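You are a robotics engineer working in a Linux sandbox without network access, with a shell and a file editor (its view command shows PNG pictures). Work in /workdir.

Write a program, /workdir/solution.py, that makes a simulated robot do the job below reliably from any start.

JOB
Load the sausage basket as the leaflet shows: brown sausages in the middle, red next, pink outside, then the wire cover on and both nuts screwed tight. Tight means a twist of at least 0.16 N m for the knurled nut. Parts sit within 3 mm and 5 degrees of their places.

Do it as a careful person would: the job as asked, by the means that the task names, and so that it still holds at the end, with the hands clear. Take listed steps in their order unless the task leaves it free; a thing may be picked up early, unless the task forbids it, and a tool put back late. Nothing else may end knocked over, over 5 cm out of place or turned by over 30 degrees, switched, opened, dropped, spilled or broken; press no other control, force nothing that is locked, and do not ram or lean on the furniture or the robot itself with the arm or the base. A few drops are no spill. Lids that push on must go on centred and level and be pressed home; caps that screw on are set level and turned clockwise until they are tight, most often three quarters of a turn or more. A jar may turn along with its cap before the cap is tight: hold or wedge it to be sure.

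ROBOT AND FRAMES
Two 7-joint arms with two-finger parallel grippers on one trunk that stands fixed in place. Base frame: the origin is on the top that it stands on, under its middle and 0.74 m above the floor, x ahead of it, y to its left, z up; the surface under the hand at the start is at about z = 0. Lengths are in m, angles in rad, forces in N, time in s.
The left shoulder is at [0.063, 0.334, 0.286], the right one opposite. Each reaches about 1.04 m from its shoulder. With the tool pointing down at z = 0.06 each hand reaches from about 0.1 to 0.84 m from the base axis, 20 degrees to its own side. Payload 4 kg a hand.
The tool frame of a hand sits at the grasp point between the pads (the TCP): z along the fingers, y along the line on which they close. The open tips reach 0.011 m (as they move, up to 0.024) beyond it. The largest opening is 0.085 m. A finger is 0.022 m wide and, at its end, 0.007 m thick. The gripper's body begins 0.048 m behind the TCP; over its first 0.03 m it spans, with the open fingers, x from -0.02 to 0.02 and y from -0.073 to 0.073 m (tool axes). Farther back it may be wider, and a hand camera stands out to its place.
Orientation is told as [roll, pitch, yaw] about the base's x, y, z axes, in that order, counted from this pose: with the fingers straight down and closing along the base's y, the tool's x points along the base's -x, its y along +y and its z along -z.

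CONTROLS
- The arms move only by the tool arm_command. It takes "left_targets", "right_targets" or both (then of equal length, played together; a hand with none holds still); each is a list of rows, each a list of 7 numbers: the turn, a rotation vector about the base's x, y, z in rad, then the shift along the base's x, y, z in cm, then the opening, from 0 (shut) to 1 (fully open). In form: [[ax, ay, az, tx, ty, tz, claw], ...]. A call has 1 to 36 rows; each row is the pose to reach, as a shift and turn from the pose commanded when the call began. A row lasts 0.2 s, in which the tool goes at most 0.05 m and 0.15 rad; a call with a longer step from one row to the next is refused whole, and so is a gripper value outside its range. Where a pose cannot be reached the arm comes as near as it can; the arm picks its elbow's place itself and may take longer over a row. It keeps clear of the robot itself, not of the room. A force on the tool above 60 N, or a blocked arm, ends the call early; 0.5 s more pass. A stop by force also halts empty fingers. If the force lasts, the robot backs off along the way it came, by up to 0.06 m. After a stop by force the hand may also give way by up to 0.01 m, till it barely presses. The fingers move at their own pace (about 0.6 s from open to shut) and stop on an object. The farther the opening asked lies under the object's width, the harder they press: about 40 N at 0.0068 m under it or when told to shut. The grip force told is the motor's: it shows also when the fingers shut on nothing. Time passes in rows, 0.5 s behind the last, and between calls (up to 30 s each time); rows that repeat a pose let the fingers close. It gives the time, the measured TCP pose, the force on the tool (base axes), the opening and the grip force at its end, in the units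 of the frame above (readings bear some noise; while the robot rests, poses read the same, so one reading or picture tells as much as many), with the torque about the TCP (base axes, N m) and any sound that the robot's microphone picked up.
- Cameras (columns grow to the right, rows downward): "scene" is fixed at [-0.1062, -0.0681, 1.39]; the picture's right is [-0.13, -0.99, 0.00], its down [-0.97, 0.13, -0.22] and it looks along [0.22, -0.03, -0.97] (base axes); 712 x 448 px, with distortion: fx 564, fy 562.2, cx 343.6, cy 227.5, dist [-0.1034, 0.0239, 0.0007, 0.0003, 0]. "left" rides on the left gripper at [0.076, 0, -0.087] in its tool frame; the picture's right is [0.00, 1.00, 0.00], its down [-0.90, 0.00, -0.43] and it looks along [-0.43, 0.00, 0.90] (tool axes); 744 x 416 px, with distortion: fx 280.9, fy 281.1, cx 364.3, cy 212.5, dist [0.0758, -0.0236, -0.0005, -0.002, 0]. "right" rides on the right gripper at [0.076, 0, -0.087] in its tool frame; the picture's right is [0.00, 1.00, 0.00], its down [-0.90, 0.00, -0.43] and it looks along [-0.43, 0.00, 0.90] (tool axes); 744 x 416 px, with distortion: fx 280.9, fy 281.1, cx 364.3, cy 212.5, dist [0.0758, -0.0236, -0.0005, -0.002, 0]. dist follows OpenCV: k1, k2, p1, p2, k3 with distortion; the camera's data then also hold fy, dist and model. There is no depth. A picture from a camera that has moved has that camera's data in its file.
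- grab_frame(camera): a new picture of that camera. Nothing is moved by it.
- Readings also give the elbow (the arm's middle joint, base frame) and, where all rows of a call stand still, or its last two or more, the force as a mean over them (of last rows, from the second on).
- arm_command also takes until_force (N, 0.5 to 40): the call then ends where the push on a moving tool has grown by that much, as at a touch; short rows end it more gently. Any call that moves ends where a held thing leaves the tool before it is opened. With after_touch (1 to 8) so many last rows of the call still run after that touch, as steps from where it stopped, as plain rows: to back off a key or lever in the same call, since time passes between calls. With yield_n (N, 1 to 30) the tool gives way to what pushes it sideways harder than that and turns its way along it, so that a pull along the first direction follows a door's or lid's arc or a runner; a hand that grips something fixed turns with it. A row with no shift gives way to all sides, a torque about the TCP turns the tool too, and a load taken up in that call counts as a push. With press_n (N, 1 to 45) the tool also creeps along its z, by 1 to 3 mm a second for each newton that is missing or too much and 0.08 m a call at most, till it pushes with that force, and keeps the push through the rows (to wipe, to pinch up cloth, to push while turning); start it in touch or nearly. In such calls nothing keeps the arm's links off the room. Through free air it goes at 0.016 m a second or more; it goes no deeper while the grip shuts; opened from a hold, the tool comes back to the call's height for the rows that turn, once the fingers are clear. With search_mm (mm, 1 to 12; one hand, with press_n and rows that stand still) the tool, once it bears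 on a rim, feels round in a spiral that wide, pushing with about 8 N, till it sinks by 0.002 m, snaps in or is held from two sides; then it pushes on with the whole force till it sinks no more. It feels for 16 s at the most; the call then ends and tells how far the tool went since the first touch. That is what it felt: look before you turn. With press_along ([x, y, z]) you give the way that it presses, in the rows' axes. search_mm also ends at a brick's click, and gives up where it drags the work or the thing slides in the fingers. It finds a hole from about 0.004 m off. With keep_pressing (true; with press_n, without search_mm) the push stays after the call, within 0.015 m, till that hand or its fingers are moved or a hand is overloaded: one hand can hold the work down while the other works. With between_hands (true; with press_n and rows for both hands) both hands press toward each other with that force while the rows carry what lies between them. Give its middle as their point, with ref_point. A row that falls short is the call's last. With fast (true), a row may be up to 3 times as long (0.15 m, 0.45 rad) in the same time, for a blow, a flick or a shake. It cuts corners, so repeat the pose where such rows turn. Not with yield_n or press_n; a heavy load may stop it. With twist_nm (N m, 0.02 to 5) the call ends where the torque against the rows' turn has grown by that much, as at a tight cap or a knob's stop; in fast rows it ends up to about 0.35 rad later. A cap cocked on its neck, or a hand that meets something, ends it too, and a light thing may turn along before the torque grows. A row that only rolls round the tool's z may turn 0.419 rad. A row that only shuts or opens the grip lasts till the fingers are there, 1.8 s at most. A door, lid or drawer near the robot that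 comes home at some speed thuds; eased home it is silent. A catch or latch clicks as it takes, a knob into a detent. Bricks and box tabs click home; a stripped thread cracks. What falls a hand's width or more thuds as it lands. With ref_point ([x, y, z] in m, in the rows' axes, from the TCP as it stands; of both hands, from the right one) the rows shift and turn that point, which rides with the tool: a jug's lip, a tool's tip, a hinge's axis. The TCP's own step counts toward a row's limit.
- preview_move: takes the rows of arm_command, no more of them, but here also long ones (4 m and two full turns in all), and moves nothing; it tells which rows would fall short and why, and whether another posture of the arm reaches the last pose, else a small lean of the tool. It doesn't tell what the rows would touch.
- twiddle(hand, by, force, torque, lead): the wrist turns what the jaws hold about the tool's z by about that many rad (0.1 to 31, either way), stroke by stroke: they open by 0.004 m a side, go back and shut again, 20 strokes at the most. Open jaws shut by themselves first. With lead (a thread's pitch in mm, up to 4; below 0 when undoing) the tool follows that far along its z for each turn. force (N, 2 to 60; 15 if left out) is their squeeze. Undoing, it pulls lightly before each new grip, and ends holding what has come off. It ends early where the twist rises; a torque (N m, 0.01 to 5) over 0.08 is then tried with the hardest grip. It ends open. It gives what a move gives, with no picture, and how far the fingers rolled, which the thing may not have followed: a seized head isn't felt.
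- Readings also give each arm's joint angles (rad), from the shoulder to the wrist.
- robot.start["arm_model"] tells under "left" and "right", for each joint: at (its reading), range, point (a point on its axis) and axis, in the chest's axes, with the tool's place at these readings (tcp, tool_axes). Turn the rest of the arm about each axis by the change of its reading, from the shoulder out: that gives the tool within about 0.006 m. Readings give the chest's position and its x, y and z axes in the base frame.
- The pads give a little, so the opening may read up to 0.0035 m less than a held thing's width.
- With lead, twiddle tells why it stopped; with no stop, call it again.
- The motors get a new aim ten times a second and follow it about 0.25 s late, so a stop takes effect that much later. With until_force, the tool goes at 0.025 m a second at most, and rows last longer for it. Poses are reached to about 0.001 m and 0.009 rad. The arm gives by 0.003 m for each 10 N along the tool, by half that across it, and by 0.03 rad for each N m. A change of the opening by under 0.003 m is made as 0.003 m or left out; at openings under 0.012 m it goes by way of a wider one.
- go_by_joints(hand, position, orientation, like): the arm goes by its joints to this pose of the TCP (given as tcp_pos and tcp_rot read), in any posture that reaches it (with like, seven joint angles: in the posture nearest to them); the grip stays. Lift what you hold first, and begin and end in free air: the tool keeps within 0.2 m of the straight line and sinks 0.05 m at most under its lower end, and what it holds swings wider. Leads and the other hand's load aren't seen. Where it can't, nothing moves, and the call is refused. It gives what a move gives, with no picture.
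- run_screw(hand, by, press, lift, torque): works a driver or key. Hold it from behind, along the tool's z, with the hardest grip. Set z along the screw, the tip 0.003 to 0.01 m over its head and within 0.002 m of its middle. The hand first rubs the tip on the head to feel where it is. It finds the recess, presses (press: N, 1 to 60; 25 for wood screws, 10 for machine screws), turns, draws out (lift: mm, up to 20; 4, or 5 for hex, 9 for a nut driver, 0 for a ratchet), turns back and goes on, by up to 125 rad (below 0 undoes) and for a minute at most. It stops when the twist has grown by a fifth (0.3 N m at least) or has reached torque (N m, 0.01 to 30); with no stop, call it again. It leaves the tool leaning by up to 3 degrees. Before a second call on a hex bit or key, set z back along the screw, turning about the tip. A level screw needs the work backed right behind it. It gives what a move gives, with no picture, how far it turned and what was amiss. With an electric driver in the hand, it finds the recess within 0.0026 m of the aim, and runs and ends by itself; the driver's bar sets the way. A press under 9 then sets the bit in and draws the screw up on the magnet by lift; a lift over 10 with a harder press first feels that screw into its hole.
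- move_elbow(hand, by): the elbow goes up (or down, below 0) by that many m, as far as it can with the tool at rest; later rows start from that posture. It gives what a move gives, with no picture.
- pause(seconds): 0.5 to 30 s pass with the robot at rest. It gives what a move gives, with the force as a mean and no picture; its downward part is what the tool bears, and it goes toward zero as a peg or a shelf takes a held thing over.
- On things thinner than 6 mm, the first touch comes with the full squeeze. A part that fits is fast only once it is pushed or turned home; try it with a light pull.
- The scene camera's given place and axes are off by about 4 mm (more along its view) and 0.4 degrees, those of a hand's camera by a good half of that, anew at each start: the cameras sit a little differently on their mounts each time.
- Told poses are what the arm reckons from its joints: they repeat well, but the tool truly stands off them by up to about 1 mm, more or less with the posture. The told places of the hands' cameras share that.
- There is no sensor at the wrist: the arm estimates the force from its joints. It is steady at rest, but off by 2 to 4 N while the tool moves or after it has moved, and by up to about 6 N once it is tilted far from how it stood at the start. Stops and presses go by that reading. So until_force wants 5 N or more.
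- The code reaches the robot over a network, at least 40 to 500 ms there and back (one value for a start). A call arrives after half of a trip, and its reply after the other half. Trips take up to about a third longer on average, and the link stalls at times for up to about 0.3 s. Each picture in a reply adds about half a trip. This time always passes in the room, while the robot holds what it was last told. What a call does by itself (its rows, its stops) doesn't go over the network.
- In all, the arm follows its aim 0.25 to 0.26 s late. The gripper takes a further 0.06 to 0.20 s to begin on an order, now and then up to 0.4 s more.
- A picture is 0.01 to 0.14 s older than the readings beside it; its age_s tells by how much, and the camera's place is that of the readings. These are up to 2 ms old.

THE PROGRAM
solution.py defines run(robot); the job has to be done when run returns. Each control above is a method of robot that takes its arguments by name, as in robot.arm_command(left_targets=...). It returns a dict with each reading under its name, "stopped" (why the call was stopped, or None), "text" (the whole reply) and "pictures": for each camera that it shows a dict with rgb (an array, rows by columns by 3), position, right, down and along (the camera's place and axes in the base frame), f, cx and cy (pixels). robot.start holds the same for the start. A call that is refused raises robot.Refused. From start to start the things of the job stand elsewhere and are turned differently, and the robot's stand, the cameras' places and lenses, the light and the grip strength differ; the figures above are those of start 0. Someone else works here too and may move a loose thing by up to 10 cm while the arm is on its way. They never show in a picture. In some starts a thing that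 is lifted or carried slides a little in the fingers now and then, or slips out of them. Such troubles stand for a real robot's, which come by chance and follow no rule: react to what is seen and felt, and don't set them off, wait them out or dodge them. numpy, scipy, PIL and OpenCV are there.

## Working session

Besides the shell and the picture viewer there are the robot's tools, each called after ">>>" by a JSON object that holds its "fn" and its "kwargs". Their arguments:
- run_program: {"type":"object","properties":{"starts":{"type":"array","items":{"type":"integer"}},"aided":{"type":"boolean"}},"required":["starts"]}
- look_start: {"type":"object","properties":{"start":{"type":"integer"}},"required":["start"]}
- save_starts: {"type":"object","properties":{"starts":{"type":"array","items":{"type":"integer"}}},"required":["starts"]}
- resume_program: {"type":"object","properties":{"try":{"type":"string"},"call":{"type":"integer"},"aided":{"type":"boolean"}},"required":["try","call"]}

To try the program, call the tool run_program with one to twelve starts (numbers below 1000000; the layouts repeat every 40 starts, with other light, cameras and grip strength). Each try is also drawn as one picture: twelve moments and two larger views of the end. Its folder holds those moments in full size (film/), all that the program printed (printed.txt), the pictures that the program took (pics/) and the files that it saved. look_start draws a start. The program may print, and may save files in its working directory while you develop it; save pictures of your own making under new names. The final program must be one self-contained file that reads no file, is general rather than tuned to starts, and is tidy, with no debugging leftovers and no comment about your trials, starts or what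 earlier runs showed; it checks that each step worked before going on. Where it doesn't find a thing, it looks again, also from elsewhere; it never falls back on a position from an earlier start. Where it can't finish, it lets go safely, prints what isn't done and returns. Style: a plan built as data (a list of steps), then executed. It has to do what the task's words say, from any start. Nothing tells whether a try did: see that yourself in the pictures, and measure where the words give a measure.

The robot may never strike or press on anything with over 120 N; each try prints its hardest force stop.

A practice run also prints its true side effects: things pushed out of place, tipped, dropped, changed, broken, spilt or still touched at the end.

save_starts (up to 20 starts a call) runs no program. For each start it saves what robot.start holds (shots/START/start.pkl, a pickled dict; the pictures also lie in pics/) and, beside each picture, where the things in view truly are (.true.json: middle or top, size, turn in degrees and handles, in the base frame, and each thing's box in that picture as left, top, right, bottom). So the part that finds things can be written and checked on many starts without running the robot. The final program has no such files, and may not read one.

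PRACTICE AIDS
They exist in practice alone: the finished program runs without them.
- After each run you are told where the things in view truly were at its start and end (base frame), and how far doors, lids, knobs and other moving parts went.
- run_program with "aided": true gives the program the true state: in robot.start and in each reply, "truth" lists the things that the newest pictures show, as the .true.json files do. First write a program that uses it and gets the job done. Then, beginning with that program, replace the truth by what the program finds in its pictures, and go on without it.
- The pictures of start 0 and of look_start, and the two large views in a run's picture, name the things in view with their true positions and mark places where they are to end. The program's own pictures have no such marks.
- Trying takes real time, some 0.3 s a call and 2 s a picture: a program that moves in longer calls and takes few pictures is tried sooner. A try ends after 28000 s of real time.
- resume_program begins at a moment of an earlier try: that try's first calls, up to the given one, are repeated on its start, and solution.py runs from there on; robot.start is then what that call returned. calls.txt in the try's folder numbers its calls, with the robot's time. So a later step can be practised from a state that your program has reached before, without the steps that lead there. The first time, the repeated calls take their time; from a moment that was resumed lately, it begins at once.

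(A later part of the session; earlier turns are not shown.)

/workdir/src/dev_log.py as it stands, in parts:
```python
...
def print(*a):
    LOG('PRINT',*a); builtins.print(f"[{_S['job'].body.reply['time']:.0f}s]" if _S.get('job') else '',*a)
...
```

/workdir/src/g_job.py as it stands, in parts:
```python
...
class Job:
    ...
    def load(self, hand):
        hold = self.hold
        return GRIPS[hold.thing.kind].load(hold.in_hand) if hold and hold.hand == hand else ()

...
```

>>> {"fn": "run_program", "kwargs": {"starts": [210,211,212,213,214,215,216,217,218,219,220,221]}}

```text
start 210: the program ran to its end; ended at 806 s after 361 calls; force stops 0; side effects: none; picture: runs/041_start210/film.png
truly, at the start (base frame, m): sausage basket middle [0.257, -0.082, 0.026], turned -94.0 degrees; pork sausage middle [0.334, 0.205, 0.02], turned -6.0 degrees; chorizo sausage middle [0.26, 0.222, 0.02], turned 154.0 degrees; beef sausage middle [0.082, -0.126, 0.012], turned -28.0 degrees; beef sausage middle [0.401, -0.332, 0.012], turned -18.0 degrees; chorizo sausage middle [0.451, -0.321, 0.012], turned -157.0 degrees; pork sausage middle [0.193, -0.302, 0.02], turned 72.0 degrees; wire cover middle [0.442, -0.059, 0.022], turned -88.0 degrees; knurled nut middle [0.436, 0.141, 0.008], turned -97.0 degrees; knurled nut middle [0.46, -0.226, 0.008], turned -89.0 degrees; leaflet middle [0.613, -0.09, 0.133], turned -89.0 degrees; meat board middle [0.282, 0.188, 0.004], turned -90.0 degrees; courgette slice middle [0.406, 0.328, 0.022], turned -130.0 degrees; corn wheel middle [0.33, 0.328, 0.023], turned 110.0 degrees; meat board middle [0.273, -0.324, 0.004], turned -94.0 degrees; onion slice middle [0.254, 0.328, 0.02], turned -10.0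 degrees
truly, at the end (base frame, m): sausage basket middle [0.256, -0.081, 0.026], turned -95.0 degrees; pork sausage middle [0.249, -0.175, 0.026], turned 85.0 degrees; chorizo sausage middle [0.26, -0.024, 0.026], turned 85.0 degrees; beef sausage middle [0.255, -0.1, 0.026], turned -95.0 degrees; beef sausage middle [0.258, -0.063, 0.026], turned -95.0 degrees; chorizo sausage middle [0.251, -0.139, 0.026], turned 85.0 degrees; pork sausage middle [0.264, 0.013, 0.026], turned 85.0 degrees; wire cover middle [0.256, -0.082, 0.061], turned -95.0 degrees; knurled nut middle [0.267, 0.046, 0.051], turned -161.0 degrees; knurled nut middle [0.246, -0.208, 0.051], turned 120.0 degrees

start 211: the program ran to its end; ended at 869 s after 373 calls; force stops 0; side effects: none; picture: runs/041_start211/film.png
truly, at the start (base frame, m): sausage basket middle [0.257, -0.173, 0.026], turned -91.0 degrees; pork sausage middle [0.441, 0.09, 0.012], turned -152.0 degrees; chorizo sausage middle [0.105, 0.161, 0.012], turned -163.0 degrees; beef sausage middle [0.285, 0.068, 0.02], turned 0.0 degrees; beef sausage middle [0.309, -0.407, 0.02], turned 2.0 degrees; chorizo sausage middle [0.249, -0.404, 0.02], turned -3.0 degrees; pork sausage middle [0.13, -0.201, 0.012], turned -6.0 degrees; wire cover middle [0.401, -0.166, 0.022], turned -92.0 degrees; knurled nut middle [0.547, 0.075, 0.008], turned 42.0 degrees; knurled nut middle [0.381, -0.472, 0.008], turned -19.0 degrees; leaflet middle [0.579, -0.191, 0.133], turned -90.0 degrees; meat board middle [0.249, -0.404, 0.004], turned -93.0 degrees; meat board middle [0.285, 0.068, 0.004], turned -90.0 degrees; courgette slice middle [0.406, 0.228, 0.022], turned -130.0 degrees; corn wheel middle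 [0.33, 0.228, 0.023], turned 110.0 degrees
truly, at the end (base frame, m): sausage basket middle [0.258, -0.172, 0.026], turned -91.0 degrees; pork sausage middle [0.26, -0.078, 0.026], turned -92.0 degrees; chorizo sausage middle [0.259, -0.115, 0.026], turned -91.0 degrees; beef sausage middle [0.257, -0.192, 0.026], turned 89.0 degrees; beef sausage middle [0.259, -0.153, 0.026], turned -91.0 degrees; chorizo sausage middle [0.257, -0.23, 0.026], turned -91.0 degrees; pork sausage middle [0.255, -0.266, 0.026], turned 89.0 degrees; wire cover middle [0.258, -0.173, 0.061], turned -91.0 degrees; knurled nut middle [0.261, -0.045, 0.051], turned -6.0 degrees; knurled nut middle [0.254, -0.299, 0.051], turned -102.0 degrees
the pink is not where it was

start 212: the program ran to its end; ended at 843 s after 374 calls; force stops 0; side effects: none; picture: runs/041_start212/film.png
truly, at the start (base frame, m): sausage basket middle [0.271, -0.061, 0.026], turned -86.0 degrees; pork sausage middle [0.448, 0.203, 0.017], turned -84.0 degrees; chorizo sausage middle [0.267, 0.195, 0.02], turned -6.0 degrees; beef sausage middle [0.326, 0.183, 0.02], turned -11.0 degrees; beef sausage middle [0.341, -0.333, 0.02], turned 2.0 degrees; chorizo sausage middle [0.48, -0.357, 0.012], turned -95.0 degrees; pork sausage middle [0.07, -0.129, 0.012], turned -20.0 degrees; wire cover middle [0.417, -0.096, 0.022], turned -91.0 degrees; knurled nut middle [0.112, 0.174, 0.008], turned -129.0 degrees; knurled nut middle [0.436, -0.284, 0.008], turned 95.0 degrees; meat board middle [0.326, 0.183, 0.004], turned -101.0 degrees; leaflet middle [0.614, -0.07, 0.133], turned -90.0 degrees; courgette slice middle [0.406, 0.328, 0.022], turned -130.0 degrees; corn wheel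 middle [0.33, 0.328, 0.023], turned 110.0 degrees; meat board middle [0.281, -0.33, 0.004], turned -93.0 degrees; onion slice middle [0.254, 0.328, 0.02], turned -10.0 degrees
truly, at the end (base frame, m): sausage basket middle [0.27, -0.06, 0.026], turned -87.0 degrees; pork sausage middle [0.264, 0.034, 0.026], turned -87.0 degrees; chorizo sausage middle [0.266, -0.003, 0.026], turned -87.0 degrees; beef sausage middle [0.269, -0.042, 0.026], turned 93.0 degrees; beef sausage middle [0.271, -0.079, 0.026], turned -86.0 degrees; chorizo sausage middle [0.274, -0.117, 0.026], turned 94.0 degrees; pork sausage middle [0.276, -0.155, 0.026], turned 93.0 degrees; wire cover middle [0.27, -0.06, 0.061], turned -86.0 degrees; knurled nut middle [0.262, 0.067, 0.051], turned 176.0 degrees; knurled nut middle [0.278, -0.187, 0.051], turned 23.0 degrees

start 213: the program ran to its end; ended at 843 s after 395 calls; force stops 0; side effects: none; picture: runs/041_start213/film.png
truly, at the start (base frame, m): sausage basket middle [0.223, -0.462, 0.026], turned -82.0 degrees; pork sausage middle [0.412, -0.218, 0.012], turned -168.0 degrees; chorizo sausage middle [0.204, -0.169, 0.02], turned 38.0 degrees; beef sausage middle [0.28, -0.215, 0.02], turned 0.0 degrees; beef sausage middle [0.268, -0.735, 0.02], turned -5.0 degrees; chorizo sausage middle [0.208, -0.725, 0.02], turned -10.0 degrees; pork sausage middle [0.131, -0.683, 0.02], turned 145.0 degrees; wire cover middle [0.397, -0.535, 0.022], turned -90.0 degrees; knurled nut middle [0.457, -0.216, 0.008], turned 69.0 degrees; knurled nut middle [0.424, -0.737, 0.008], turned 34.0 degrees; courgette slice middle [0.406, -0.072, 0.022], turned -130.0 degrees; corn wheel middle [0.406, 0.003,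 0.023], turned -170.0 degrees; onion slice middle [0.406, 0.078, 0.02], turned 150.0 degrees; leaflet middle [0.614, 0.205, 0.133], turned -90.0 degrees; corn wheel middle [0.33, -0.072, 0.023], turned 110.0 degrees; onion slice middle [0.33, 0.003, 0.02], turned 70.0 degrees
truly, at the end (base frame, m): sausage basket middle [0.223, -0.462, 0.026], turned -82.0 degrees; pork sausage middle [0.235, -0.555, 0.026], turned 98.0 degrees; chorizo sausage middle [0.215, -0.404, 0.026], turned 98.0 degrees; beef sausage middle [0.225, -0.481, 0.026], turned -133.0 degrees; beef sausage middle [0.22, -0.442, 0.026], turned -82.0 degrees; chorizo sausage middle [0.23, -0.519, 0.026], turned -82.0 degrees; pork sausage middle [0.21, -0.368, 0.026], turned 98.0 degrees; wire cover middle [0.223, -0.462, 0.061], turned 98.0 degrees; knurled nut middle [0.24, -0.587, 0.051], turned 27.0 degrees; knurled nut middle [0.205, -0.336, 0.051], turned -10.0 degrees
the brown is not where it was

start 214: the program ran to its end; ended at 1041 s after 404 calls; force stops 0; side effects: none; picture: runs/041_start214/film.png
truly, at the start (base frame, m): sausage basket middle [0.253, -0.064, 0.026], turned -91.0 degrees; pork sausage middle [0.322, 0.213, 0.02], turned 176.0 degrees; chorizo sausage middle [0.194, 0.184, 0.02], turned 143.0 degrees; beef sausage middle [0.278, 0.163, 0.02], turned 1.0 degrees; beef sausage middle [0.391, -0.299, 0.018], turned -84.0 degrees; chorizo sausage middle [0.268, -0.338, 0.02], turned -2.0 degrees; pork sausage middle [0.089, -0.149, 0.012], turned 152.0 degrees; wire cover middle [0.393, -0.067, 0.022], turned -89.0 degrees; knurled nut middle [0.439, 0.208, 0.008], turned 106.0 degrees; knurled nut middle [0.58, -0.29, 0.008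], turned 2.0 degrees; leaflet middle [0.603, -0.015, 0.133], turned -90.0 degrees; courgette slice middle [0.406, 0.328, 0.022], turned -130.0 degrees; meat board middle [0.278, 0.163, 0.004], turned -89.0 degrees; corn wheel middle [0.33, 0.328, 0.023], turned 110.0 degrees; corn wheel middle [0.406, 0.403, 0.023], turned -170.0 degrees; onion slice middle [0.254, 0.328, 0.02], turned -10.0 degrees
truly, at the end (base frame, m): sausage basket middle [0.253, -0.065, 0.026], turned -91.0 degrees; pork sausage middle [0.256, 0.029, 0.026], turned 89.0 degrees; chorizo sausage middle [0.253, -0.008, 0.026], turned 89.0 degrees; beef sausage middle [0.254, -0.046, 0.026], turned 88.0 degrees; beef sausage middle [0.252, -0.084, 0.026], turned -91.0 degrees; chorizo sausage middle [0.252, -0.123, 0.026], turned -92.0 degrees; pork sausage middle [0.251, -0.16, 0.026], turned 89.0 degrees; wire cover middle [0.253, -0.065, 0.061], turned -91.0 degrees; knurled nut middle [0.257, 0.062, 0.051], turned 85.0 degrees; knurled nut middle [0.25, -0.192, 0.051], turned 178.0 degrees

start 215: the program ran to its end; ended at 1029 s after 444 calls; force stops 0; side effects: none; picture: runs/041_start215/film.png
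truly, at the start (base frame, m): sausage basket middle [0.235, -0.367, 0.026], turned -84.0 degrees; pork sausage middle [0.294, -0.091, 0.02], turned -5.0 degrees; chorizo sausage middle [0.143, -0.087, 0.02], turned 95.0 degrees; beef sausage middle [0.234, -0.091, 0.02], turned 0.0 degrees; beef sausage middle [0.253, -0.61, 0.02], turned 17.0 degrees; chorizo sausage middle [0.515, -0.671, 0.012], turned 12.0 degrees; pork sausage middle [0.136, -0.636, 0.02], turned 7.0 degrees; wire cover middle [0.42, -0.344, 0.022], turned -96.0 degrees; knurled nut middle [0.446, -0.111, 0.008], turned -2.0 degrees; knurled nut middle [0.381, -0.597, 0.008], turned -56.0 degrees; courgette slice middle [0.406, 0.028, 0.022], turned -130.0 degrees; corn wheel middle [0.406, 0.103, 0.023], turned -170.0 degrees; leaflet middle [0.604, -0.378, 0.133], turned -90.0 degrees; corn wheel middle [0.33, 0.028, 0.023], turned 110.0 degrees; meat board middle [0.195, -0.623, 0.004], turned -78.0 degrees; onion slice middle [0.33, 0.103, 0.02], turned 70.0 degrees
truly, at the end (base frame, m): sausage basket middle [0.235, -0.366, 0.026], turned -84.0 degrees; pork sausage middle [0.225, -0.272, 0.026], turned 96.0 degrees; chorizo sausage middle [0.229, -0.309, 0.026], turned 96.0 degrees; beef sausage middle [0.236, -0.384, 0.026], turned -84.0 degrees; beef sausage middle [0.233, -0.347, 0.026], turned -84.0 degrees; chorizo sausage middle [0.241, -0.422, 0.026], turned -84.0 degrees; pork sausage middle [0.246, -0.461, 0.026], turned -84.0 degrees; wire cover middle [0.236, -0.365, 0.061], turned -84.0 degrees; knurled nut middle [0.221, -0.24, 0.051], turned -48.0 degrees; knurled nut middle [0.25, -0.492, 0.051], turned -132.0 degrees
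not found: pink

start 216: the program ran to its end; ended at 893 s after 368 calls; force stops 0; side effects: none; picture: runs/041_start216/film.png
truly, at the start (base frame, m): sausage basket middle [0.236, -0.063, 0.026], turned -82.0 degrees; pork sausage middle [0.297, 0.171, 0.02], turned -16.0 degrees; chorizo sausage middle [0.168, 0.249, 0.02], turned 162.0 degrees; beef sausage middle [0.238, 0.183, 0.02], turned -11.0 degrees; beef sausage middle [0.395, -0.305, 0.02], turned 160.0 degrees; chorizo sausage middle [0.311, -0.323, 0.02], turned 7.0 degrees; pork sausage middle [0.256, -0.301, 0.02], turned 5.0 degrees; wire cover middle [0.413, -0.089, 0.022], turned -89.0 degrees; knurled nut middle [0.398, 0.133, 0.008], turned -102.0 degrees; knurled nut middle [0.551, -0.344, 0.008], turned -64.0 degrees; leaflet middle [0.597, -0.07, 0.133], turned -85.0 degrees; meat board middle [0.311, -0.323, 0.004], turned -83.0 degrees; courgette slice middle [0.406, 0.328, 0.022], turned -130.0 degrees
truly, at the end (base frame, m): sausage basket middle [0.236, -0.064, 0.026], turned -82.0 degrees; pork sausage middle [0.224, 0.03, 0.026], turned 98.0 degrees; chorizo sausage middle [0.229, -0.007, 0.026], turned -82.0 degrees; beef sausage middle [0.233, -0.044, 0.026], turned 98.0 degrees; beef sausage middle [0.238, -0.082, 0.026], turned 98.0 degrees; chorizo sausage middle [0.244, -0.121, 0.026], turned -82.0 degrees; pork sausage middle [0.247, -0.157, 0.026], turned -82.0 degrees; wire cover middle [0.237, -0.064, 0.061], turned -82.0 degrees; knurled nut middle [0.219, 0.062, 0.051], turned -117.0 degrees; knurled nut middle [0.253, -0.19, 0.051], turned -105.0 degrees

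start 217: the program ran to its end; ended at 823 s after 359 calls; force stops 0; side effects: none; picture: runs/041_start217/film.png
truly, at the start (base frame, m): sausage basket middle [0.26, -0.078, 0.026], turned -92.0 degrees; pork sausage middle [0.403, 0.233, 0.017], turned -125.0 degrees; chorizo sausage middle [0.075, 0.174, 0.012], turned -141.0 degrees; beef sausage middle [0.28, 0.191, 0.02], turned -104.0 degrees; beef sausage middle [0.374, -0.346, 0.02], turned 133.0 degrees; chorizo sausage middle [0.296, -0.332, 0.02], turned -6.0 degrees; pork sausage middle [0.209, -0.342, 0.02], turned -117.0 degrees; wire cover middle [0.414, -0.09, 0.022], turned -84.0 degrees; knurled nut middle [0.435, 0.157, 0.008], turned 28.0 degrees; knurled nut middle [0.128, -0.088, 0.008], turned 161.0 degrees; leaflet middle [0.603, -0.008, 0.133], turned -92.0 degrees; meat board middle [0.299, 0.188, 0.004], turned -88.0 degrees; meat board middle [0.296, -0.332, 0.004], turned -96.0 degrees; courgette slice middle [0.406, 0.328, 0.022], turned -130.0 degrees; corn wheel middle [0.33, 0.328, 0.023], turned 110.0 degrees; onion slice middle [0.254, 0.328, 0.02], turned -10.0 degrees
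truly, at the end (base frame, m): sausage basket middle [0.26, -0.078, 0.026], turned -92.0 degrees; pork sausage middle [0.262, 0.017, 0.026], turned -92.0 degrees; chorizo sausage middle [0.262, -0.02, 0.026], turned -92.0 degrees; beef sausage middle [0.26, -0.058, 0.026], turned 88.0 degrees; beef sausage middle [0.259, -0.097, 0.026], turned 88.0 degrees; chorizo sausage middle [0.258, -0.135, 0.026], turned -92.0 degrees; pork sausage middle [0.258, -0.172, 0.026], turned -92.0 degrees; wire cover middle [0.26, -0.078, 0.061], turned -92.0 degrees; knurled nut middle [0.256, -0.205, 0.051], turned -173.0 degrees; knurled nut middle [0.264, 0.049, 0.051], turned 174.0 degrees

start 218: the program ran to its end; ended at 936 s after 386 calls; force stops 0; side effects: none; picture: runs/041_start218/film.png
truly, at the start (base frame, m): sausage basket middle [0.242, -0.075, 0.026], turned -89.0 degrees; pork sausage middle [0.345, 0.202, 0.02], turned -14.0 degrees; chorizo sausage middle [0.086, 0.201, 0.012], turned 170.0 degrees; beef sausage middle [0.295, 0.157, 0.02], turned -2.0 degrees; beef sausage middle [0.313, -0.305, 0.02], turned 17.0 degrees; chorizo sausage middle [0.224, -0.311, 0.02], turned 2.0 degrees; pork sausage middle [0.062, -0.21, 0.012], turned 72.0 degrees; wire cover middle [0.415, -0.07, 0.022], turned -90.0 degrees; knurled nut middle [0.261, 0.258, 0.008], turned -93.0 degrees; knurled nut middle [0.433, -0.273, 0.008], turned -39.0 degrees; meat board middle [0.254, -0.318, 0.004], turned -78.0 degrees; meat board middle [0.295, 0.157, 0.004], turned -92.0 degrees; leaflet middle [0.599, -0.027, 0.133], turned -86.0 degrees; corn wheel middle [0.33, 0.328, 0.023], turned 110.0 degrees; courgette slice middle [0.406,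 0.328, 0.022], turned -130.0 degrees; onion slice middle [0.254, 0.328, 0.02], turned -10.0 degrees
truly, at the end (base frame, m): sausage basket middle [0.243, -0.076, 0.026], turned -89.0 degrees; pork sausage middle [0.241, 0.019, 0.026], turned 91.0 degrees; chorizo sausage middle [0.243, -0.019, 0.026], turned 91.0 degrees; beef sausage middle [0.243, -0.057, 0.026], turned 91.0 degrees; beef sausage middle [0.242, -0.095, 0.026], turned 91.0 degrees; chorizo sausage middle [0.243, -0.133, 0.026], turned -89.0 degrees; pork sausage middle [0.244, -0.17, 0.026], turned -89.0 degrees; wire cover middle [0.242, -0.076, 0.061], turned -89.0 degrees; knurled nut middle [0.241, 0.051, 0.051], turned -115.0 degrees; knurled nut middle [0.244, -0.203, 0.051], turned -114.0 degrees
the red is not where it was

start 219: the program ran to its end; ended at 1311 s after 553 calls; force stops 0; side effects: none; picture: runs/041_start219/film.png
truly, at the start (base frame, m): sausage basket middle [0.273, -0.38, 0.026], turned -90.0 degrees; pork sausage middle [0.482, -0.087, 0.012], turned -146.0 degrees; chorizo sausage middle [0.098, -0.102, 0.012], turned -163.0 degrees; beef sausage middle [0.296, -0.142, 0.02], turned -1.0 degrees; beef sausage middle [0.465, -0.659, 0.012], turned -180.0 degrees; chorizo sausage middle [0.293, -0.611, 0.02], turned 1.0 degrees; pork sausage middle [0.16, -0.581, 0.016], turned -108.0 degrees; wire cover middle [0.425, -0.376, 0.022], turned -87.0 degrees; knurled nut middle [0.086, -0.252, 0.008], turned 98.0 degrees; knurled nut middle [0.092, -0.449, 0.008], turned 64.0 degrees; meat board middle [0.293, -0.611, 0.004], turned -89.0 degrees; courgette slice middle [0.406, 0.028, 0.022], turned -130.0 degrees; corn wheel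 middle [0.33, 0.028, 0.023], turned 110.0 degrees; corn wheel middle [0.406, 0.103, 0.023], turned -170.0 degrees; meat board middle [0.296, -0.142, 0.004], turned -91.0 degrees; onion slice middle [0.33, 0.103, 0.02], turned 70.0 degrees
truly, at the end (base frame, m): sausage basket middle [0.272, -0.38, 0.026], turned -90.0 degrees; pork sausage middle [0.272, -0.475, 0.026], turned 90.0 degrees; chorizo sausage middle [0.272, -0.324, 0.026], turned -90.0 degrees; beef sausage middle [0.273, -0.362, 0.026], turned 90.0 degrees; beef sausage middle [0.272, -0.398, 0.026], turned 90.0 degrees; chorizo sausage middle [0.273, -0.438, 0.026], turned -90.0 degrees; pork sausage middle [0.273, -0.286, 0.026], turned -90.0 degrees; wire cover middle [0.272, -0.381, 0.061], turned -90.0 degrees; knurled nut middle [0.273, -0.253, 0.051], turned 166.0 degrees; knurled nut middle [0.272, -0.507, 0.051], turned 85.0 degrees
the brown is not where it was
stopped (left hand): the held thing left the tool; the commanded pose is now the measured one
the nut is not in the fingers
the nut is not where it was
stopped in row 4 (right hand): the held thing left the tool; the commanded pose is now the measured one
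the nut is not in the fingers
the nut is not where it was

start 220: the program ran to its end; ended at 886 s after 365 calls; force stops 0; side effects: none; picture: runs/041_start220/film.png
truly, at the start (base frame, m): sausage basket middle [0.266, -0.059, 0.026], turned -83.0 degrees; pork sausage middle [0.5, 0.193, 0.012], turned -88.0 degrees; chorizo sausage middle [0.086, 0.168, 0.012], turned -170.0 degrees; beef sausage middle [0.301, 0.189, 0.02], turned 6.0 degrees; beef sausage middle [0.345, -0.308, 0.02], turned 5.0 degrees; chorizo sausage middle [0.401, -0.329, 0.012], turned 180.0 degrees; pork sausage middle [0.046, -0.18, 0.012], turned 31.0 degrees; wire cover middle [0.439, -0.08, 0.022], turned -94.0 degrees; knurled nut middle [0.457, 0.118, 0.008], turned -89.0 degrees; knurled nut middle [0.468, -0.319, 0.008], turned 26.0 degrees; leaflet middle [0.617, -0.06, 0.133], turned -90.0 degrees; meat board middle [0.285, -0.308, 0.004], turned -90.0 degrees; meat board middle [0.301, 0.189, 0.004], turned -84.0 degrees; courgette slice middle [0.406, 0.328, 0.022], turned -130.0 degrees; corn wheel middle [0.33, 0.328, 0.023], turned 110.0 degrees; onion slice middle [0.254, 0.328, 0.02], turned -10.0 degrees
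truly, at the end (base frame, m): sausage basket middle [0.267, -0.059, 0.026], turned -83.0 degrees; pork sausage middle [0.255, 0.035, 0.026], turned -83.0 degrees; chorizo sausage middle [0.26, -0.002, 0.026], turned -83.0 degrees; beef sausage middle [0.263, -0.04, 0.026], turned 97.0 degrees; beef sausage middle [0.268, -0.078, 0.026], turned -83.0 degrees; chorizo sausage middle [0.274, -0.117, 0.026], turned 97.0 degrees; pork sausage middle [0.277, -0.154, 0.026], turned -83.0 degrees; wire cover middle [0.266, -0.06, 0.061], turned -83.0 degrees; knurled nut middle [0.252, 0.067, 0.051], turned -102.0 degrees; knurled nut middle [0.281, -0.185, 0.051], turned -53.0 degrees

start 221: the program ran to its end; ended at 847 s after 374 calls; force stops 0; side effects: none; picture: runs/041_start221/film.png
truly, at the start (base frame, m): sausage basket middle [0.221, -0.072, 0.026], turned -89.0 degrees; pork sausage middle [0.495, 0.202, 0.012], turned -127.0 degrees; chorizo sausage middle [0.055, 0.202, 0.012], turned -158.0 degrees; beef sausage middle [0.285, 0.186, 0.02], turned -1.0 degrees; beef sausage middle [0.328, -0.336, 0.02], turned -6.0 degrees; chorizo sausage middle [0.269, -0.324, 0.02], turned -11.0 degrees; pork sausage middle [0.134, -0.263, 0.012], turned 91.0 degrees; wire cover middle [0.394, -0.081, 0.022], turned -99.0 degrees; knurled nut middle [0.436, 0.093, 0.008], turned -162.0 degrees; knurled nut middle [0.444, -0.288, 0.008], turned 70.0 degrees; leaflet middle [0.601, -0.074, 0.133], turned -88.0 degrees; meat board middle [0.285, 0.186, 0.004], turned -91.0 degrees; courgette slice middle [0.406, 0.328, 0.022], turned -130.0 degrees; meat board middle [0.269, -0.324, 0.004], turned -101.0 degrees; corn wheel middle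 [0.33, 0.328, 0.023], turned 110.0 degrees; onion slice middle [0.254, 0.328, 0.02], turned -10.0 degrees
truly, at the end (base frame, m): sausage basket middle [0.221, -0.073, 0.026], turned -89.0 degrees; pork sausage middle [0.223, -0.168, 0.026], turned 92.0 degrees; chorizo sausage middle [0.22, -0.016, 0.026], turned -89.0 degrees; beef sausage middle [0.221, -0.053, 0.026], turned 92.0 degrees; beef sausage middle [0.221, -0.091, 0.026], turned -89.0 degrees; chorizo sausage middle [0.223, -0.13, 0.026], turned -89.0 degrees; pork sausage middle [0.219, 0.022, 0.026], turned 92.0 degrees; wire cover middle [0.221, -0.072, 0.061], turned -89.0 degrees; knurled nut middle [0.218, 0.054, 0.051], turned -159.0 degrees; knurled nut middle [0.224, -0.199, 0.051], turned -39.0 degrees
```

```bash
cd /workdir; python tools/endstate.py <<'E'
210: s 256 -81 26 -95; p 249 -175 26 85; c 260 -24 26 85; b 255 -100 26 -95; b 258 -63 26 -95; c 251 -139 26 85; p 264 13 26 85; w 256 -82 61 -95; k 267 46 51; k 246 -208 51
211: s 258 -172 26 -91; p 260 -78 26 -92; c 259 -115 26 -91; b 257 -192 26 89; b 259 -153 26 -91; c 257 -230 26 -91; p 255 -266 26 89; w 258 -173 61 -91; k 261 -45 51; k 254 -299 51
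212: s 270 -60 26 -87; p 264 34 26 -87; c 266 -3 26 -87; b 269 -42 26 93; b 271 -79 26 -86; c 274 -117 26 94; p 276 -155 26 93; w 270 -60 61 -86; k 262 67 51; k 278 -187 51
213: s 223 -462 26 -82; p 235 -555 26 98; c 215 -404 26 98; b 225 -481 26 -133; b 220 -442 26 -82; c 230 -519 26 -82; p 210 -368 26 98; w 223 -462 61 98; k 240 -587 51; k 205 -336 51
214: s 253 -65 26 -91; p 256 29 26 89; c 253 -8 26 89; b 254 -46 26 88; b 252 -84 26 -91; c 252 -123 26 -92; p 251 -160 26 89; w 253 -65 61 -91; k 257 62 51; k 250 -192 51
215: s 235 -366 26 -84; p 225 -272 26 96; c 229 -309 26 96; b 236 -384 26 -84; b 233 -347 26 -84; c 241 -422 26 -84; p 246 -461 26 -84; w 236 -365 61 -84; k 221 -240 51; k 250 -492 51
216: s 236 -64 26 -82; p 224 30 26 98; c 229 -7 26 -82; b 233 -44 26 98; b 238 -82 26 98; c 244 -121 26 -82; p 247 -157 26 -82; w 237 -64 61 -82; k 219 62 51; k 253 -190 51
217: s 260 -78 26 -92; p 262 17 26 -92; c 262 -20 26 -92; b 260 -58 26 88; b 259 -97 26 88; c 258 -135 26 -92; p 258 -172 26 -92; w 260 -78 61 -92; k 256 -205 51; k 264 49 51
218: s 243 -76 26 -89; p 241 19 26 91; c 243 -19 26 91; b 243 -57 26 91; b 242 -95 26 91; c 243 -133 26 -89; p 244 -170 26 -89; w 242 -76 61 -89; k 241 51 51; k 244 -203 51
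219: s 272 -380 26 -90; p 272 -475 26 90; c 272 -324 26 -90; b 273 -362 26 90; b 272 -398 26 90; c 273 -438 26 -90; p 273 -286 26 -90; w 272 -381 61 -90; k 273 -253 51; k 272 -507 51
220: s 267 -59 26 -83; p 255 35 26 -83; c 260 -2 26 -83; b 263 -40 26 97; b 268 -78 26 -83; c 274 -117 26 97; p 277 -154 26 -83; w 266 -60 61 -83; k 252 67 51; k 281 -185 51
221: s 221 -73 26 -89; p 223 -168 26 92; c 220 -16 26 -89; b 221 -53 26 92; b 221 -91 26 -89; c 223 -130 26 -89; p 219 22 26 92; w 221 -72 61 -89; k 218 54 51; k 224 -199 51
E
ls runs/041_start213 runs/041_start213/film; ls runs/041_start213/pics | tail -8; grep -c . runs/041_start213/calls.txt; tail -30 runs/041_start213/calls.txt | cut -c1-200
```

```text
210 OK  9 max 1.2 mm 0 deg
211 OK  9 max 1.1 mm 1 deg
212 OK  9 max 1.0 mm 1 deg
213 BAD 9 max 1.5 mm 51 deg
214 OK  9 max 1.5 mm 1 deg
215 OK  9 max 1.4 mm 0 deg
216 OK  9 max 2.1 mm 0 deg pork+[-1.4 -1.6  0. ]
217 OK  9 max 1.4 mm 0 deg
218 OK  9 max 1.2 mm 0 deg
219 OK  9 max 1.6 mm 0 deg
220 OK  9 max 1.8 mm 0 deg
221 OK  9 max 1.1 mm 1 deg
runs/041_start213:
calls.txt
film
film.png
pics
printed.txt
solution.py

runs/041_start213/film:
00_0s.png
01_49s.png
02_76s.png
03_119s.png
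04_151s.png
05_218s.png
06_271s.png
07_374s.png
08_462s.png
09_639s.png
10_751s.png
11_843s.png
356_right.json
356_right.png
360_right.json
360_right.png
362_right.json
362_right.png
442_right.json
442_right.png
395
366 785.0 s arm_command
367 786.2 s arm_command
368 789.7 s arm_command
369 793.7 s arm_command
370 794.6 s arm_command
371 798.2 s arm_command
372 802.3 s arm_command
373 803.3 s arm_command
374 806.8 s arm_command
375 810.8 s arm_command
376 811.8 s arm_command
377 813.1 s arm_command
378 814.9 s arm_command
379 816.0 s arm_command
380 816.8 s arm_command
381 818.0 s arm_command
382 819.1 s arm_command
383 820.0 s arm_command
384 821.1 s arm_command
385 822.5 s arm_command
386 824.6 s arm_command
387 825.6 s arm_command
388 826.9 s arm_command
389 827.9 s arm_command
390 829.4 s arm_command
391 832.5 s go_by_joints
392 832.5 s grab_frame
393 837.5 s go_by_joints
394 842.0 s go_by_joints
395 842.8 s go_by_joints
```

View /workdir/runs/041_start213/film.png

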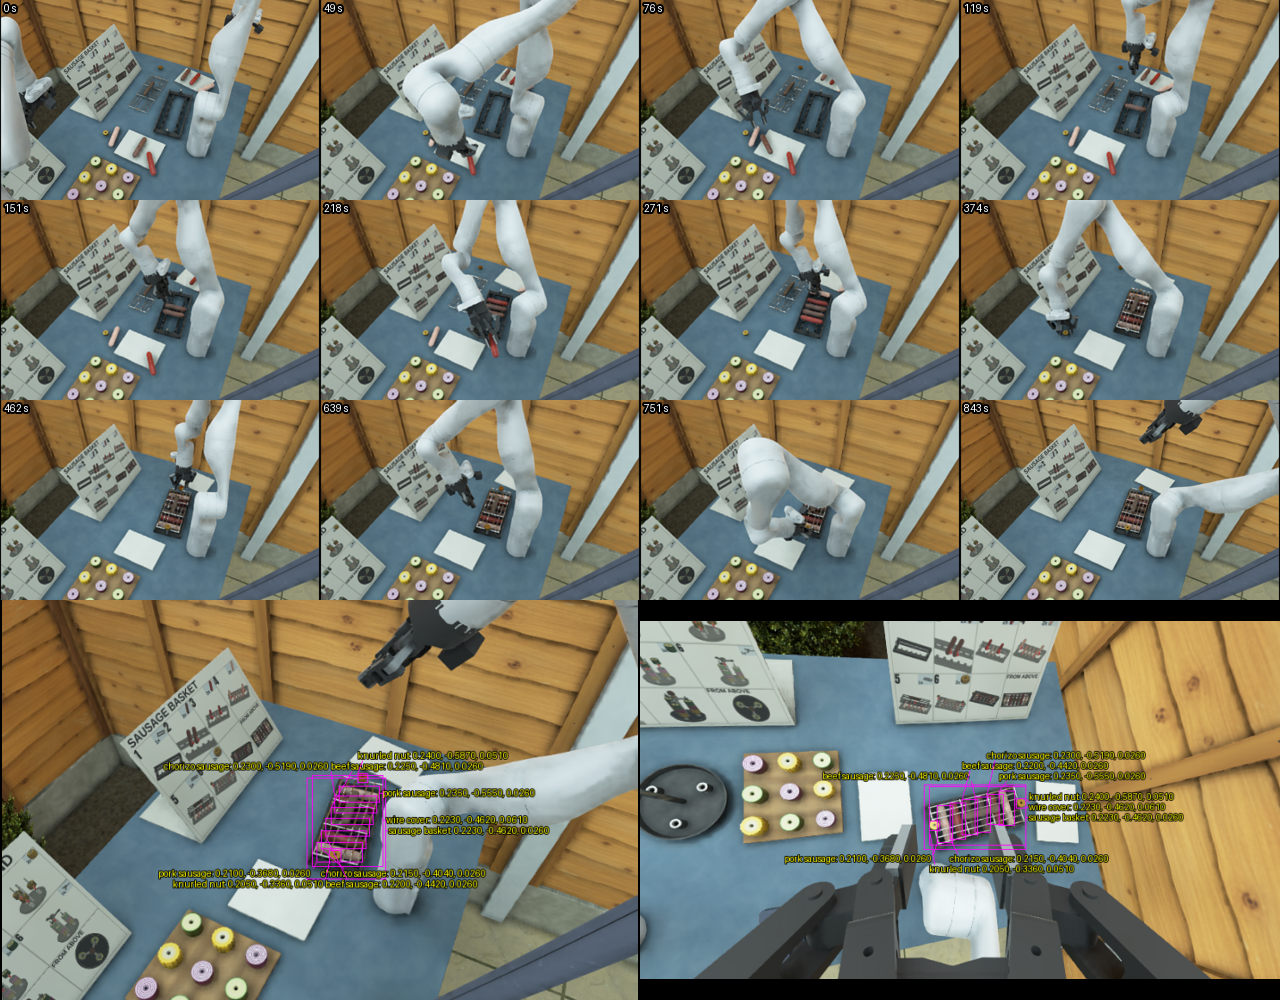

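```bash
cd /workdir; ls runs/041_start213/pics | head -80 | tr '\n' ' '; python -c "
import cv2,numpy as np
a=cv2.imread('runs/041_start213/pics/442_right.png')
cv2.imwrite('tmp/g.png',cv2.resize(a,None,fx=1.8,fy=1.8,interpolation=cv2.INTER_CUBIC))"
```

```text
000_left.json 000_left.png 000_right.json 000_right.png 000_scene.json 000_scene.png 006_right.json 006_right.png 008_right.json 008_right.png 015_right.json 015_right.png 018_right.json 018_right.png 023_right.json 023_right.png 027_right.json 027_right.png 036_right.json 036_right.png 038_right.json 038_right.png 053_right.json 053_right.png 055_right.json 055_right.png 065_right.json 065_right.png 068_right.json 068_right.png 071_right.json 071_right.png 080_right.json 080_right.png 083_right.json 083_right.png 092_right.json 092_right.png 095_right.json 095_right.png 098_right.json 098_right.png 107_right.json 107_right.png 109_right.json 109_right.png 118_right.json 118_right.png 125_right.json 125_right.png 127_right.json 127_right.png 140_right.json 140_right.png 142_right.json 142_right.png 151_right.json 151_right.png 154_right.json 154_right.png 156_right.json 156_right.png 166_right.json 166_right.png 169_right.json 169_right.png 177_right.json 177_right.png 181_right.json 181_right.png 183_right.json 183_right.png 192_right.json 192_right.png 194_right.json 194_right.png 202_right.json 202_right.png 206_right.json 206_right.png 
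```

View /workdir/tmp/g.png

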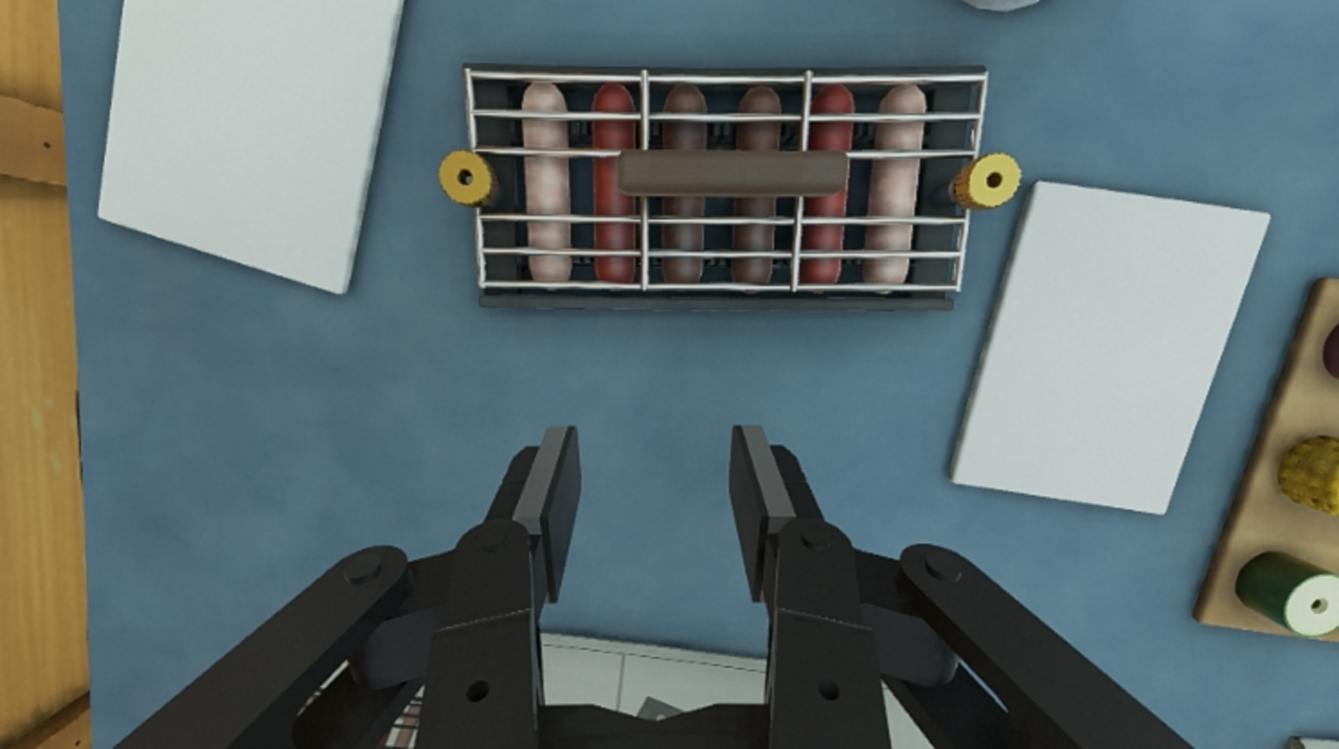

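```bash
cd /workdir; export OMP_NUM_THREADS=1; cat > tmp/tw.py <<'E'
import pickle,glob,sys,numpy as np
for d in sorted(glob.glob('/workdir/runs/'+sys.argv[1]+'*')):
    R=[r for r in pickle.load(open(d+'/rec.pkl','rb'))[1:] if not isinstance(r[2],str) and r[0]=='arm_command']
    out=[]
    for i,(name,k,rep) in enumerate(R):
        h='left' if 'left_targets' in k else 'right'
        if 'twist_nm' in k and rep['stopped']:
            s=f"{rep[h+'_moment'][2]-R[i-1][2][h+'_moment'][2]:.2f}"
            if i+3<len(R) and 'twist_nm' not in R[i+3][1]: s+=f" final {R[i+3][2][h+'_moment'][2]-R[i+2][2][h+'_moment'][2]:.2f} |"
            out.append(s)
    print(d[14:],*out)
E
python tmp/tw.py 040; cat runs/041_start215/printed.txt; ls runs/041_start215/pics/*.png | tr '\n' ' ' | sed 's#runs/041_start215/pics/##g'
```

```text
040_start143 -0.19 -0.16 final -0.03 | 0.05 -0.15 final 0.18 |
040_start156 0.18 -0.05 final 0.25 | -0.10 -0.22 final 0.14 |
040_start200 -0.31 -0.04 final 0.45 | -0.28 -0.06 final 0.18 |
040_start201 -0.10 -0.06 final 0.26 | 0.16 0.11 final 0.11 |
040_start202 0.02 0.08 final 0.23 | -0.31 0.06 final 0.50 |
040_start203 -0.06 -0.30 final 0.07 | 0.06 0.09 final 0.07 |
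040_start204 -0.11 0.03 final 0.39 | -0.35 -0.24 final 0.46 |
040_start205 -0.05 0.05 final 0.00 | -0.05 -0.09 final 0.06 |
040_start206 0.00 -0.37 final 0.42 | -0.24 -0.28 final 0.45 |
040_start207 -0.25 -0.18 final 0.46 | -0.43 0.14 final 0.17 |
040_start208 0.00 -0.03 final -0.02 | 0.40 -0.06 final 0.73 |
040_start209 0.10 -0.43 final 0.31 | -0.19 0.01 final -0.18 |
not found: pink
000_left.png 000_right.png 000_scene.png 007_right.png 011_right.png 012_scene.png 019_left.png 020_scene.png 026_right.png 027_scene.png 031_right.png 035_right.png 038_right.png 045_right.png 047_right.png 057_right.png 059_right.png 069_right.png 074_right.png 076_right.png 088_right.png 090_right.png 100_right.png 107_left.png 109_left.png 118_left.png 120_left.png 133_right.png 136_right.png 138_right.png 149_right.png 151_right.png 160_right.png 165_right.png 167_right.png 170_right.png 173_right.png 180_right.png 182_right.png 191_right.png 197_left.png 199_left.png 210_left.png 213_left.png 223_right.png 227_right.png 229_right.png 237_right.png 240_right.png 248_right.png 253_left.png 256_left.png 264_left.png 266_left.png 278_right.png 282_left.png 284_left.png 292_left.png 294_left.png 308_right.png 312_right.png 314_right.png 321_right.png 323_right.png 335_right.png 339_right.png 341_right.png 402_right.png 408_left.png 410_left.png 492_right.png 
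```

View /workdir/runs/041_start215/film.png

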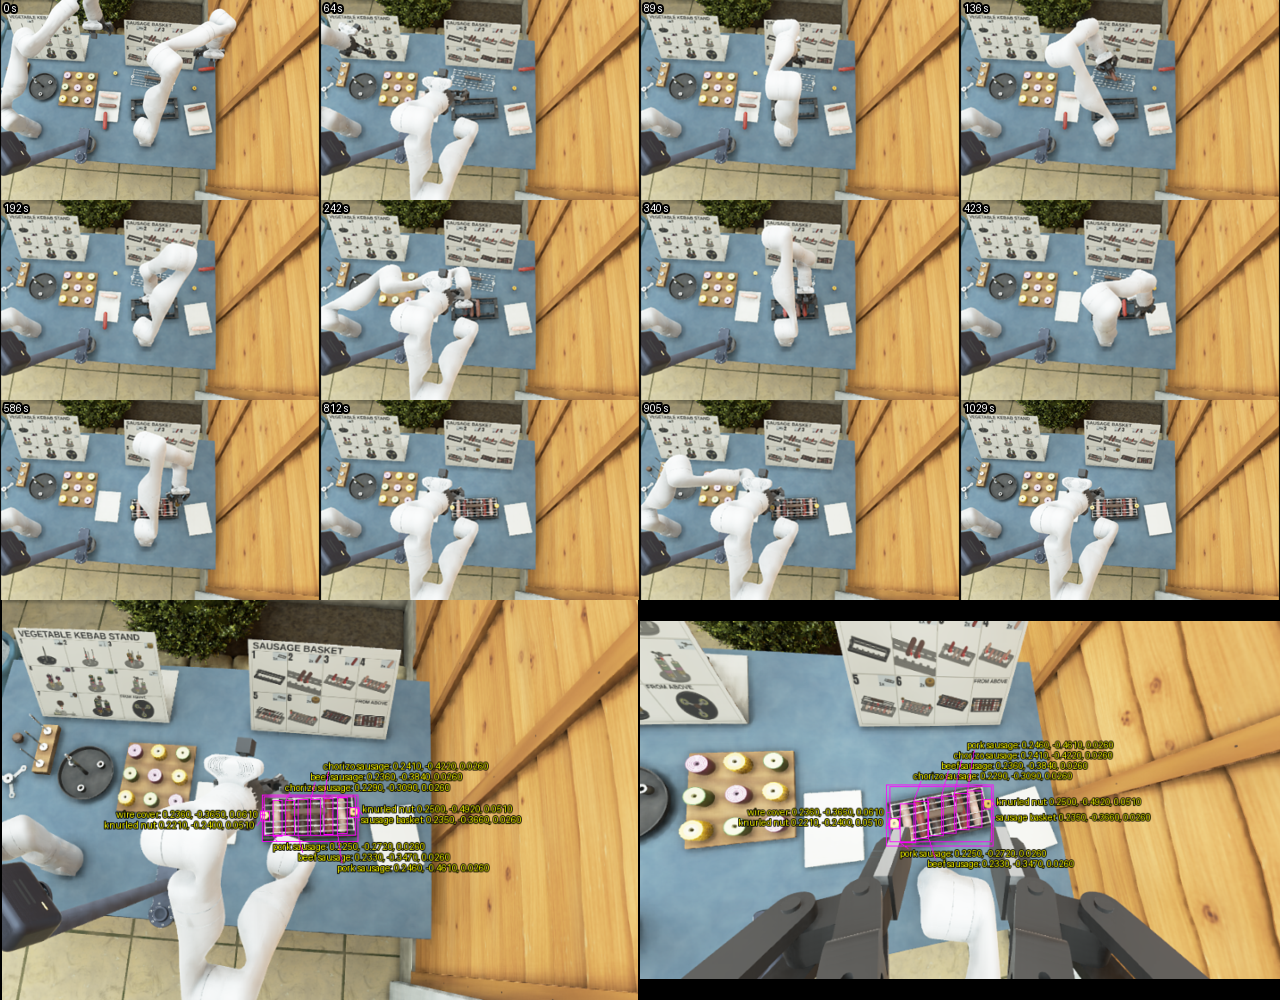

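```bash
cd /workdir; export OMP_NUM_THREADS=1; cat > tmp/tw.py <<'E'
import pickle,glob,sys,numpy as np
from scipy.spatial.transform import Rotation as Ro
allv=[]
for d in sorted(glob.glob('/workdir/runs/'+sys.argv[1]+'*')):
    R=[r for r in pickle.load(open(d+'/rec.pkl','rb'))[1:] if not isinstance(r[2],str) and r[0]=='arm_command']
    cur=[]; out=[]
    for i,(name,k,rep) in enumerate(R):
        h='left' if 'left_targets' in k else 'right'; t=k[h+'_targets']
        if t[-1][6]==0 and t[-1][2]<-0.45 and len(t)>2 and abs(rep[h+'_opening']-0.0248)<0.003:
            a=R[i-1][2]; got=(Ro.from_euler('xyz',rep[h+'_tcp_rot'])*Ro.from_euler('xyz',a[h+'_tcp_rot']).inv()).as_rotvec()[2]
            cur.append(('feel' if 'twist_nm' in k else 'run',bool(rep['stopped']),rep[h+'_moment'][2],got-t[-1][2],rep[h+'_grip_force']))
            if len(cur)>3 and cur[-1][0]=='run' and cur[-2][0]=='feel':
                free=[c for c in cur[:-1] if not c[1]][-8:]
                v=cur[-1][2]-np.mean([c[2] for c in free]); allv.append(v)
                out.append(f"free {np.mean([c[2] for c in free]):.2f}±{np.std([c[2] for c in free]):.2f} last {cur[-1][2]:.2f} lag {cur[-1][3]:.3f} grip {cur[-1][4]:.0f} |"); cur=[]
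    print(d[14:],*out)
print(len(allv),np.mean(allv),np.std(allv))
E
python tmp/tw.py 040;python tmp/tw.py 039 | tail -1; python tmp/tw.py 037 | tail -1; head -12 src/exp9.py src/exp10.py src/exp8.py | cut -c1-220
```

```text
040_start143 free 0.16±0.10 last 0.21 lag 0.010 grip 23 | free 0.23±0.08 last 0.25 lag 0.005 grip 23 |
040_start156 free 0.04±0.06 last 0.36 lag 0.003 grip 40 | free 0.09±0.18 last 0.12 lag 0.009 grip 39 |
040_start200 free 0.15±0.12 last 0.44 lag 0.011 grip 43 | free 0.17±0.08 last 0.25 lag 0.008 grip 43 |
040_start201 free -0.04±0.07 last 0.13 lag 0.005 grip 22 | free -0.01±0.06 last 0.06 lag 0.004 grip 22 |
040_start202 free 0.14±0.09 last 0.55 lag 0.012 grip 40 | free -0.06±0.15 last 0.48 lag 0.012 grip 41 |
040_start203 free -0.06±0.06 last -0.11 lag 0.001 grip 37 | free -0.01±0.07 last -0.05 lag -0.001 grip 37 |
040_start204 free -0.02±0.08 last 0.25 lag 0.012 grip 35 | free -0.05±0.17 last 0.17 lag 0.013 grip 35 |
040_start205 free 0.04±0.07 last 0.07 lag 0.003 grip 29 | free 0.05±0.11 last 0.02 lag 0.004 grip 29 |
040_start206 free 0.04±0.11 last 0.26 lag 0.005 grip 38 | free 0.15±0.07 last 0.32 lag 0.009 grip 39 |
040_start207 free 0.26±0.17 last 0.48 lag 0.007 grip 41 | free 0.22±0.09 last 0.45 lag 0.010 grip 41 |
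040_start208 free 0.12±0.06 last 0.20 lag 0.004 grip 21 | free 0.08±0.09 last 0.37 lag 0.007 grip 21 |
040_start209 free 0.12±0.13 last 0.20 lag 0.007 grip 31 | free 0.25±0.12 last 0.20 lag 0.002 grip 31 |
24 0.14911458333333333 0.15195877283491419
22 0.15170454545454543 0.11745498742176909
24 0.17244791666666667 0.13894996812339705
==> src/exp9.py <==

def _run(robot):
    job=Job(robot); attempt(job.survey,LOOKS); T=job.table; body=job.body
    def true(t): 
        u=min([u for u in to_things(_S['truth'])[0] if u.kind in SAUSAGES],key=lambda u:norm(u.place-t.place)); B=[u for u in to_things(_S['truth'])[0] if u.kind=='basket']
        return (carry(inverse(T.basket.frame),u.place)*1000).round(1), round(np.degrees(wrap(heading(u.frame)-heading(T.basket.frame),np.pi))),B and B[0].place*1000
    B=T.basket
    for kind,x,y,yaw in (('brown',0,1,0),('red',1,0,np.pi/2),('pink',0,-1,0)):
      try:
        spots=[Goal(B.frame@lying(s*x*0.168,s*y*0.095,SAUSAGE_RADIUS,yaw)) for s in ((1,-1) if x else (1,))]
        spots=[g for g in spots if distance(carry(g.frame,np.outer((-.05,0,.05),X)),T.solids(B)).min()>0.02]
        way=spots and job.transfer(T.of(kind),spots)

==> src/exp10.py <==

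def run(robot):
    body=Body(robot); arm=ARMS['right']; a=body.joints('right'); b=np.array([0.23,0.48,0.36,1.83,-0.18,1.39,-1.83]); print(a)
    def go(j):
        t=arm.tool(j)
        try: body.call("go_by_joints",hand='right',position=t[:3,3].tolist(),like=j.tolist(),orientation=Rotation.from_matrix(t[:3,:3]@DOWN).as_euler('xyz').tolist()); print('ok',body.joints('right').round(2)); return Tr
        except Trouble as e: print('refused',j.round(2)); return False
    if not go(b):
        for j in np.linspace(a,b,9)[1:]: go(j)

==> src/exp8.py <==

def _run(robot):
    job=Job(robot); attempt(job.survey,LOOKS); T=job.table; body=job.body; rng=np.random.default_rng(1)
    def report(tag):
        LOG('==',tag,'t',round(body.reply['time']),'known',[(t.place*1000,round(np.degrees(leaning(t.frame)))) for t in T.of('nut')],'true',[(t.place*1000,t.tilt) for t in to_things(_S['truth'])[0] if t.kind=='nut'])
    goals=job.seats(PLAN[4])
    for i in range(5):
        try:
            job.survey(['nut'])
            n=min(T.of('nut'),key=lambda t:norm(t.place-T.basket.place))
            way=job.transfer([n],goals); hand=way[0]; job.take(*way)
            t=body.aims[hand]; a=rng.choice([-0.4,0.5,0.3]) if i else 0
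```

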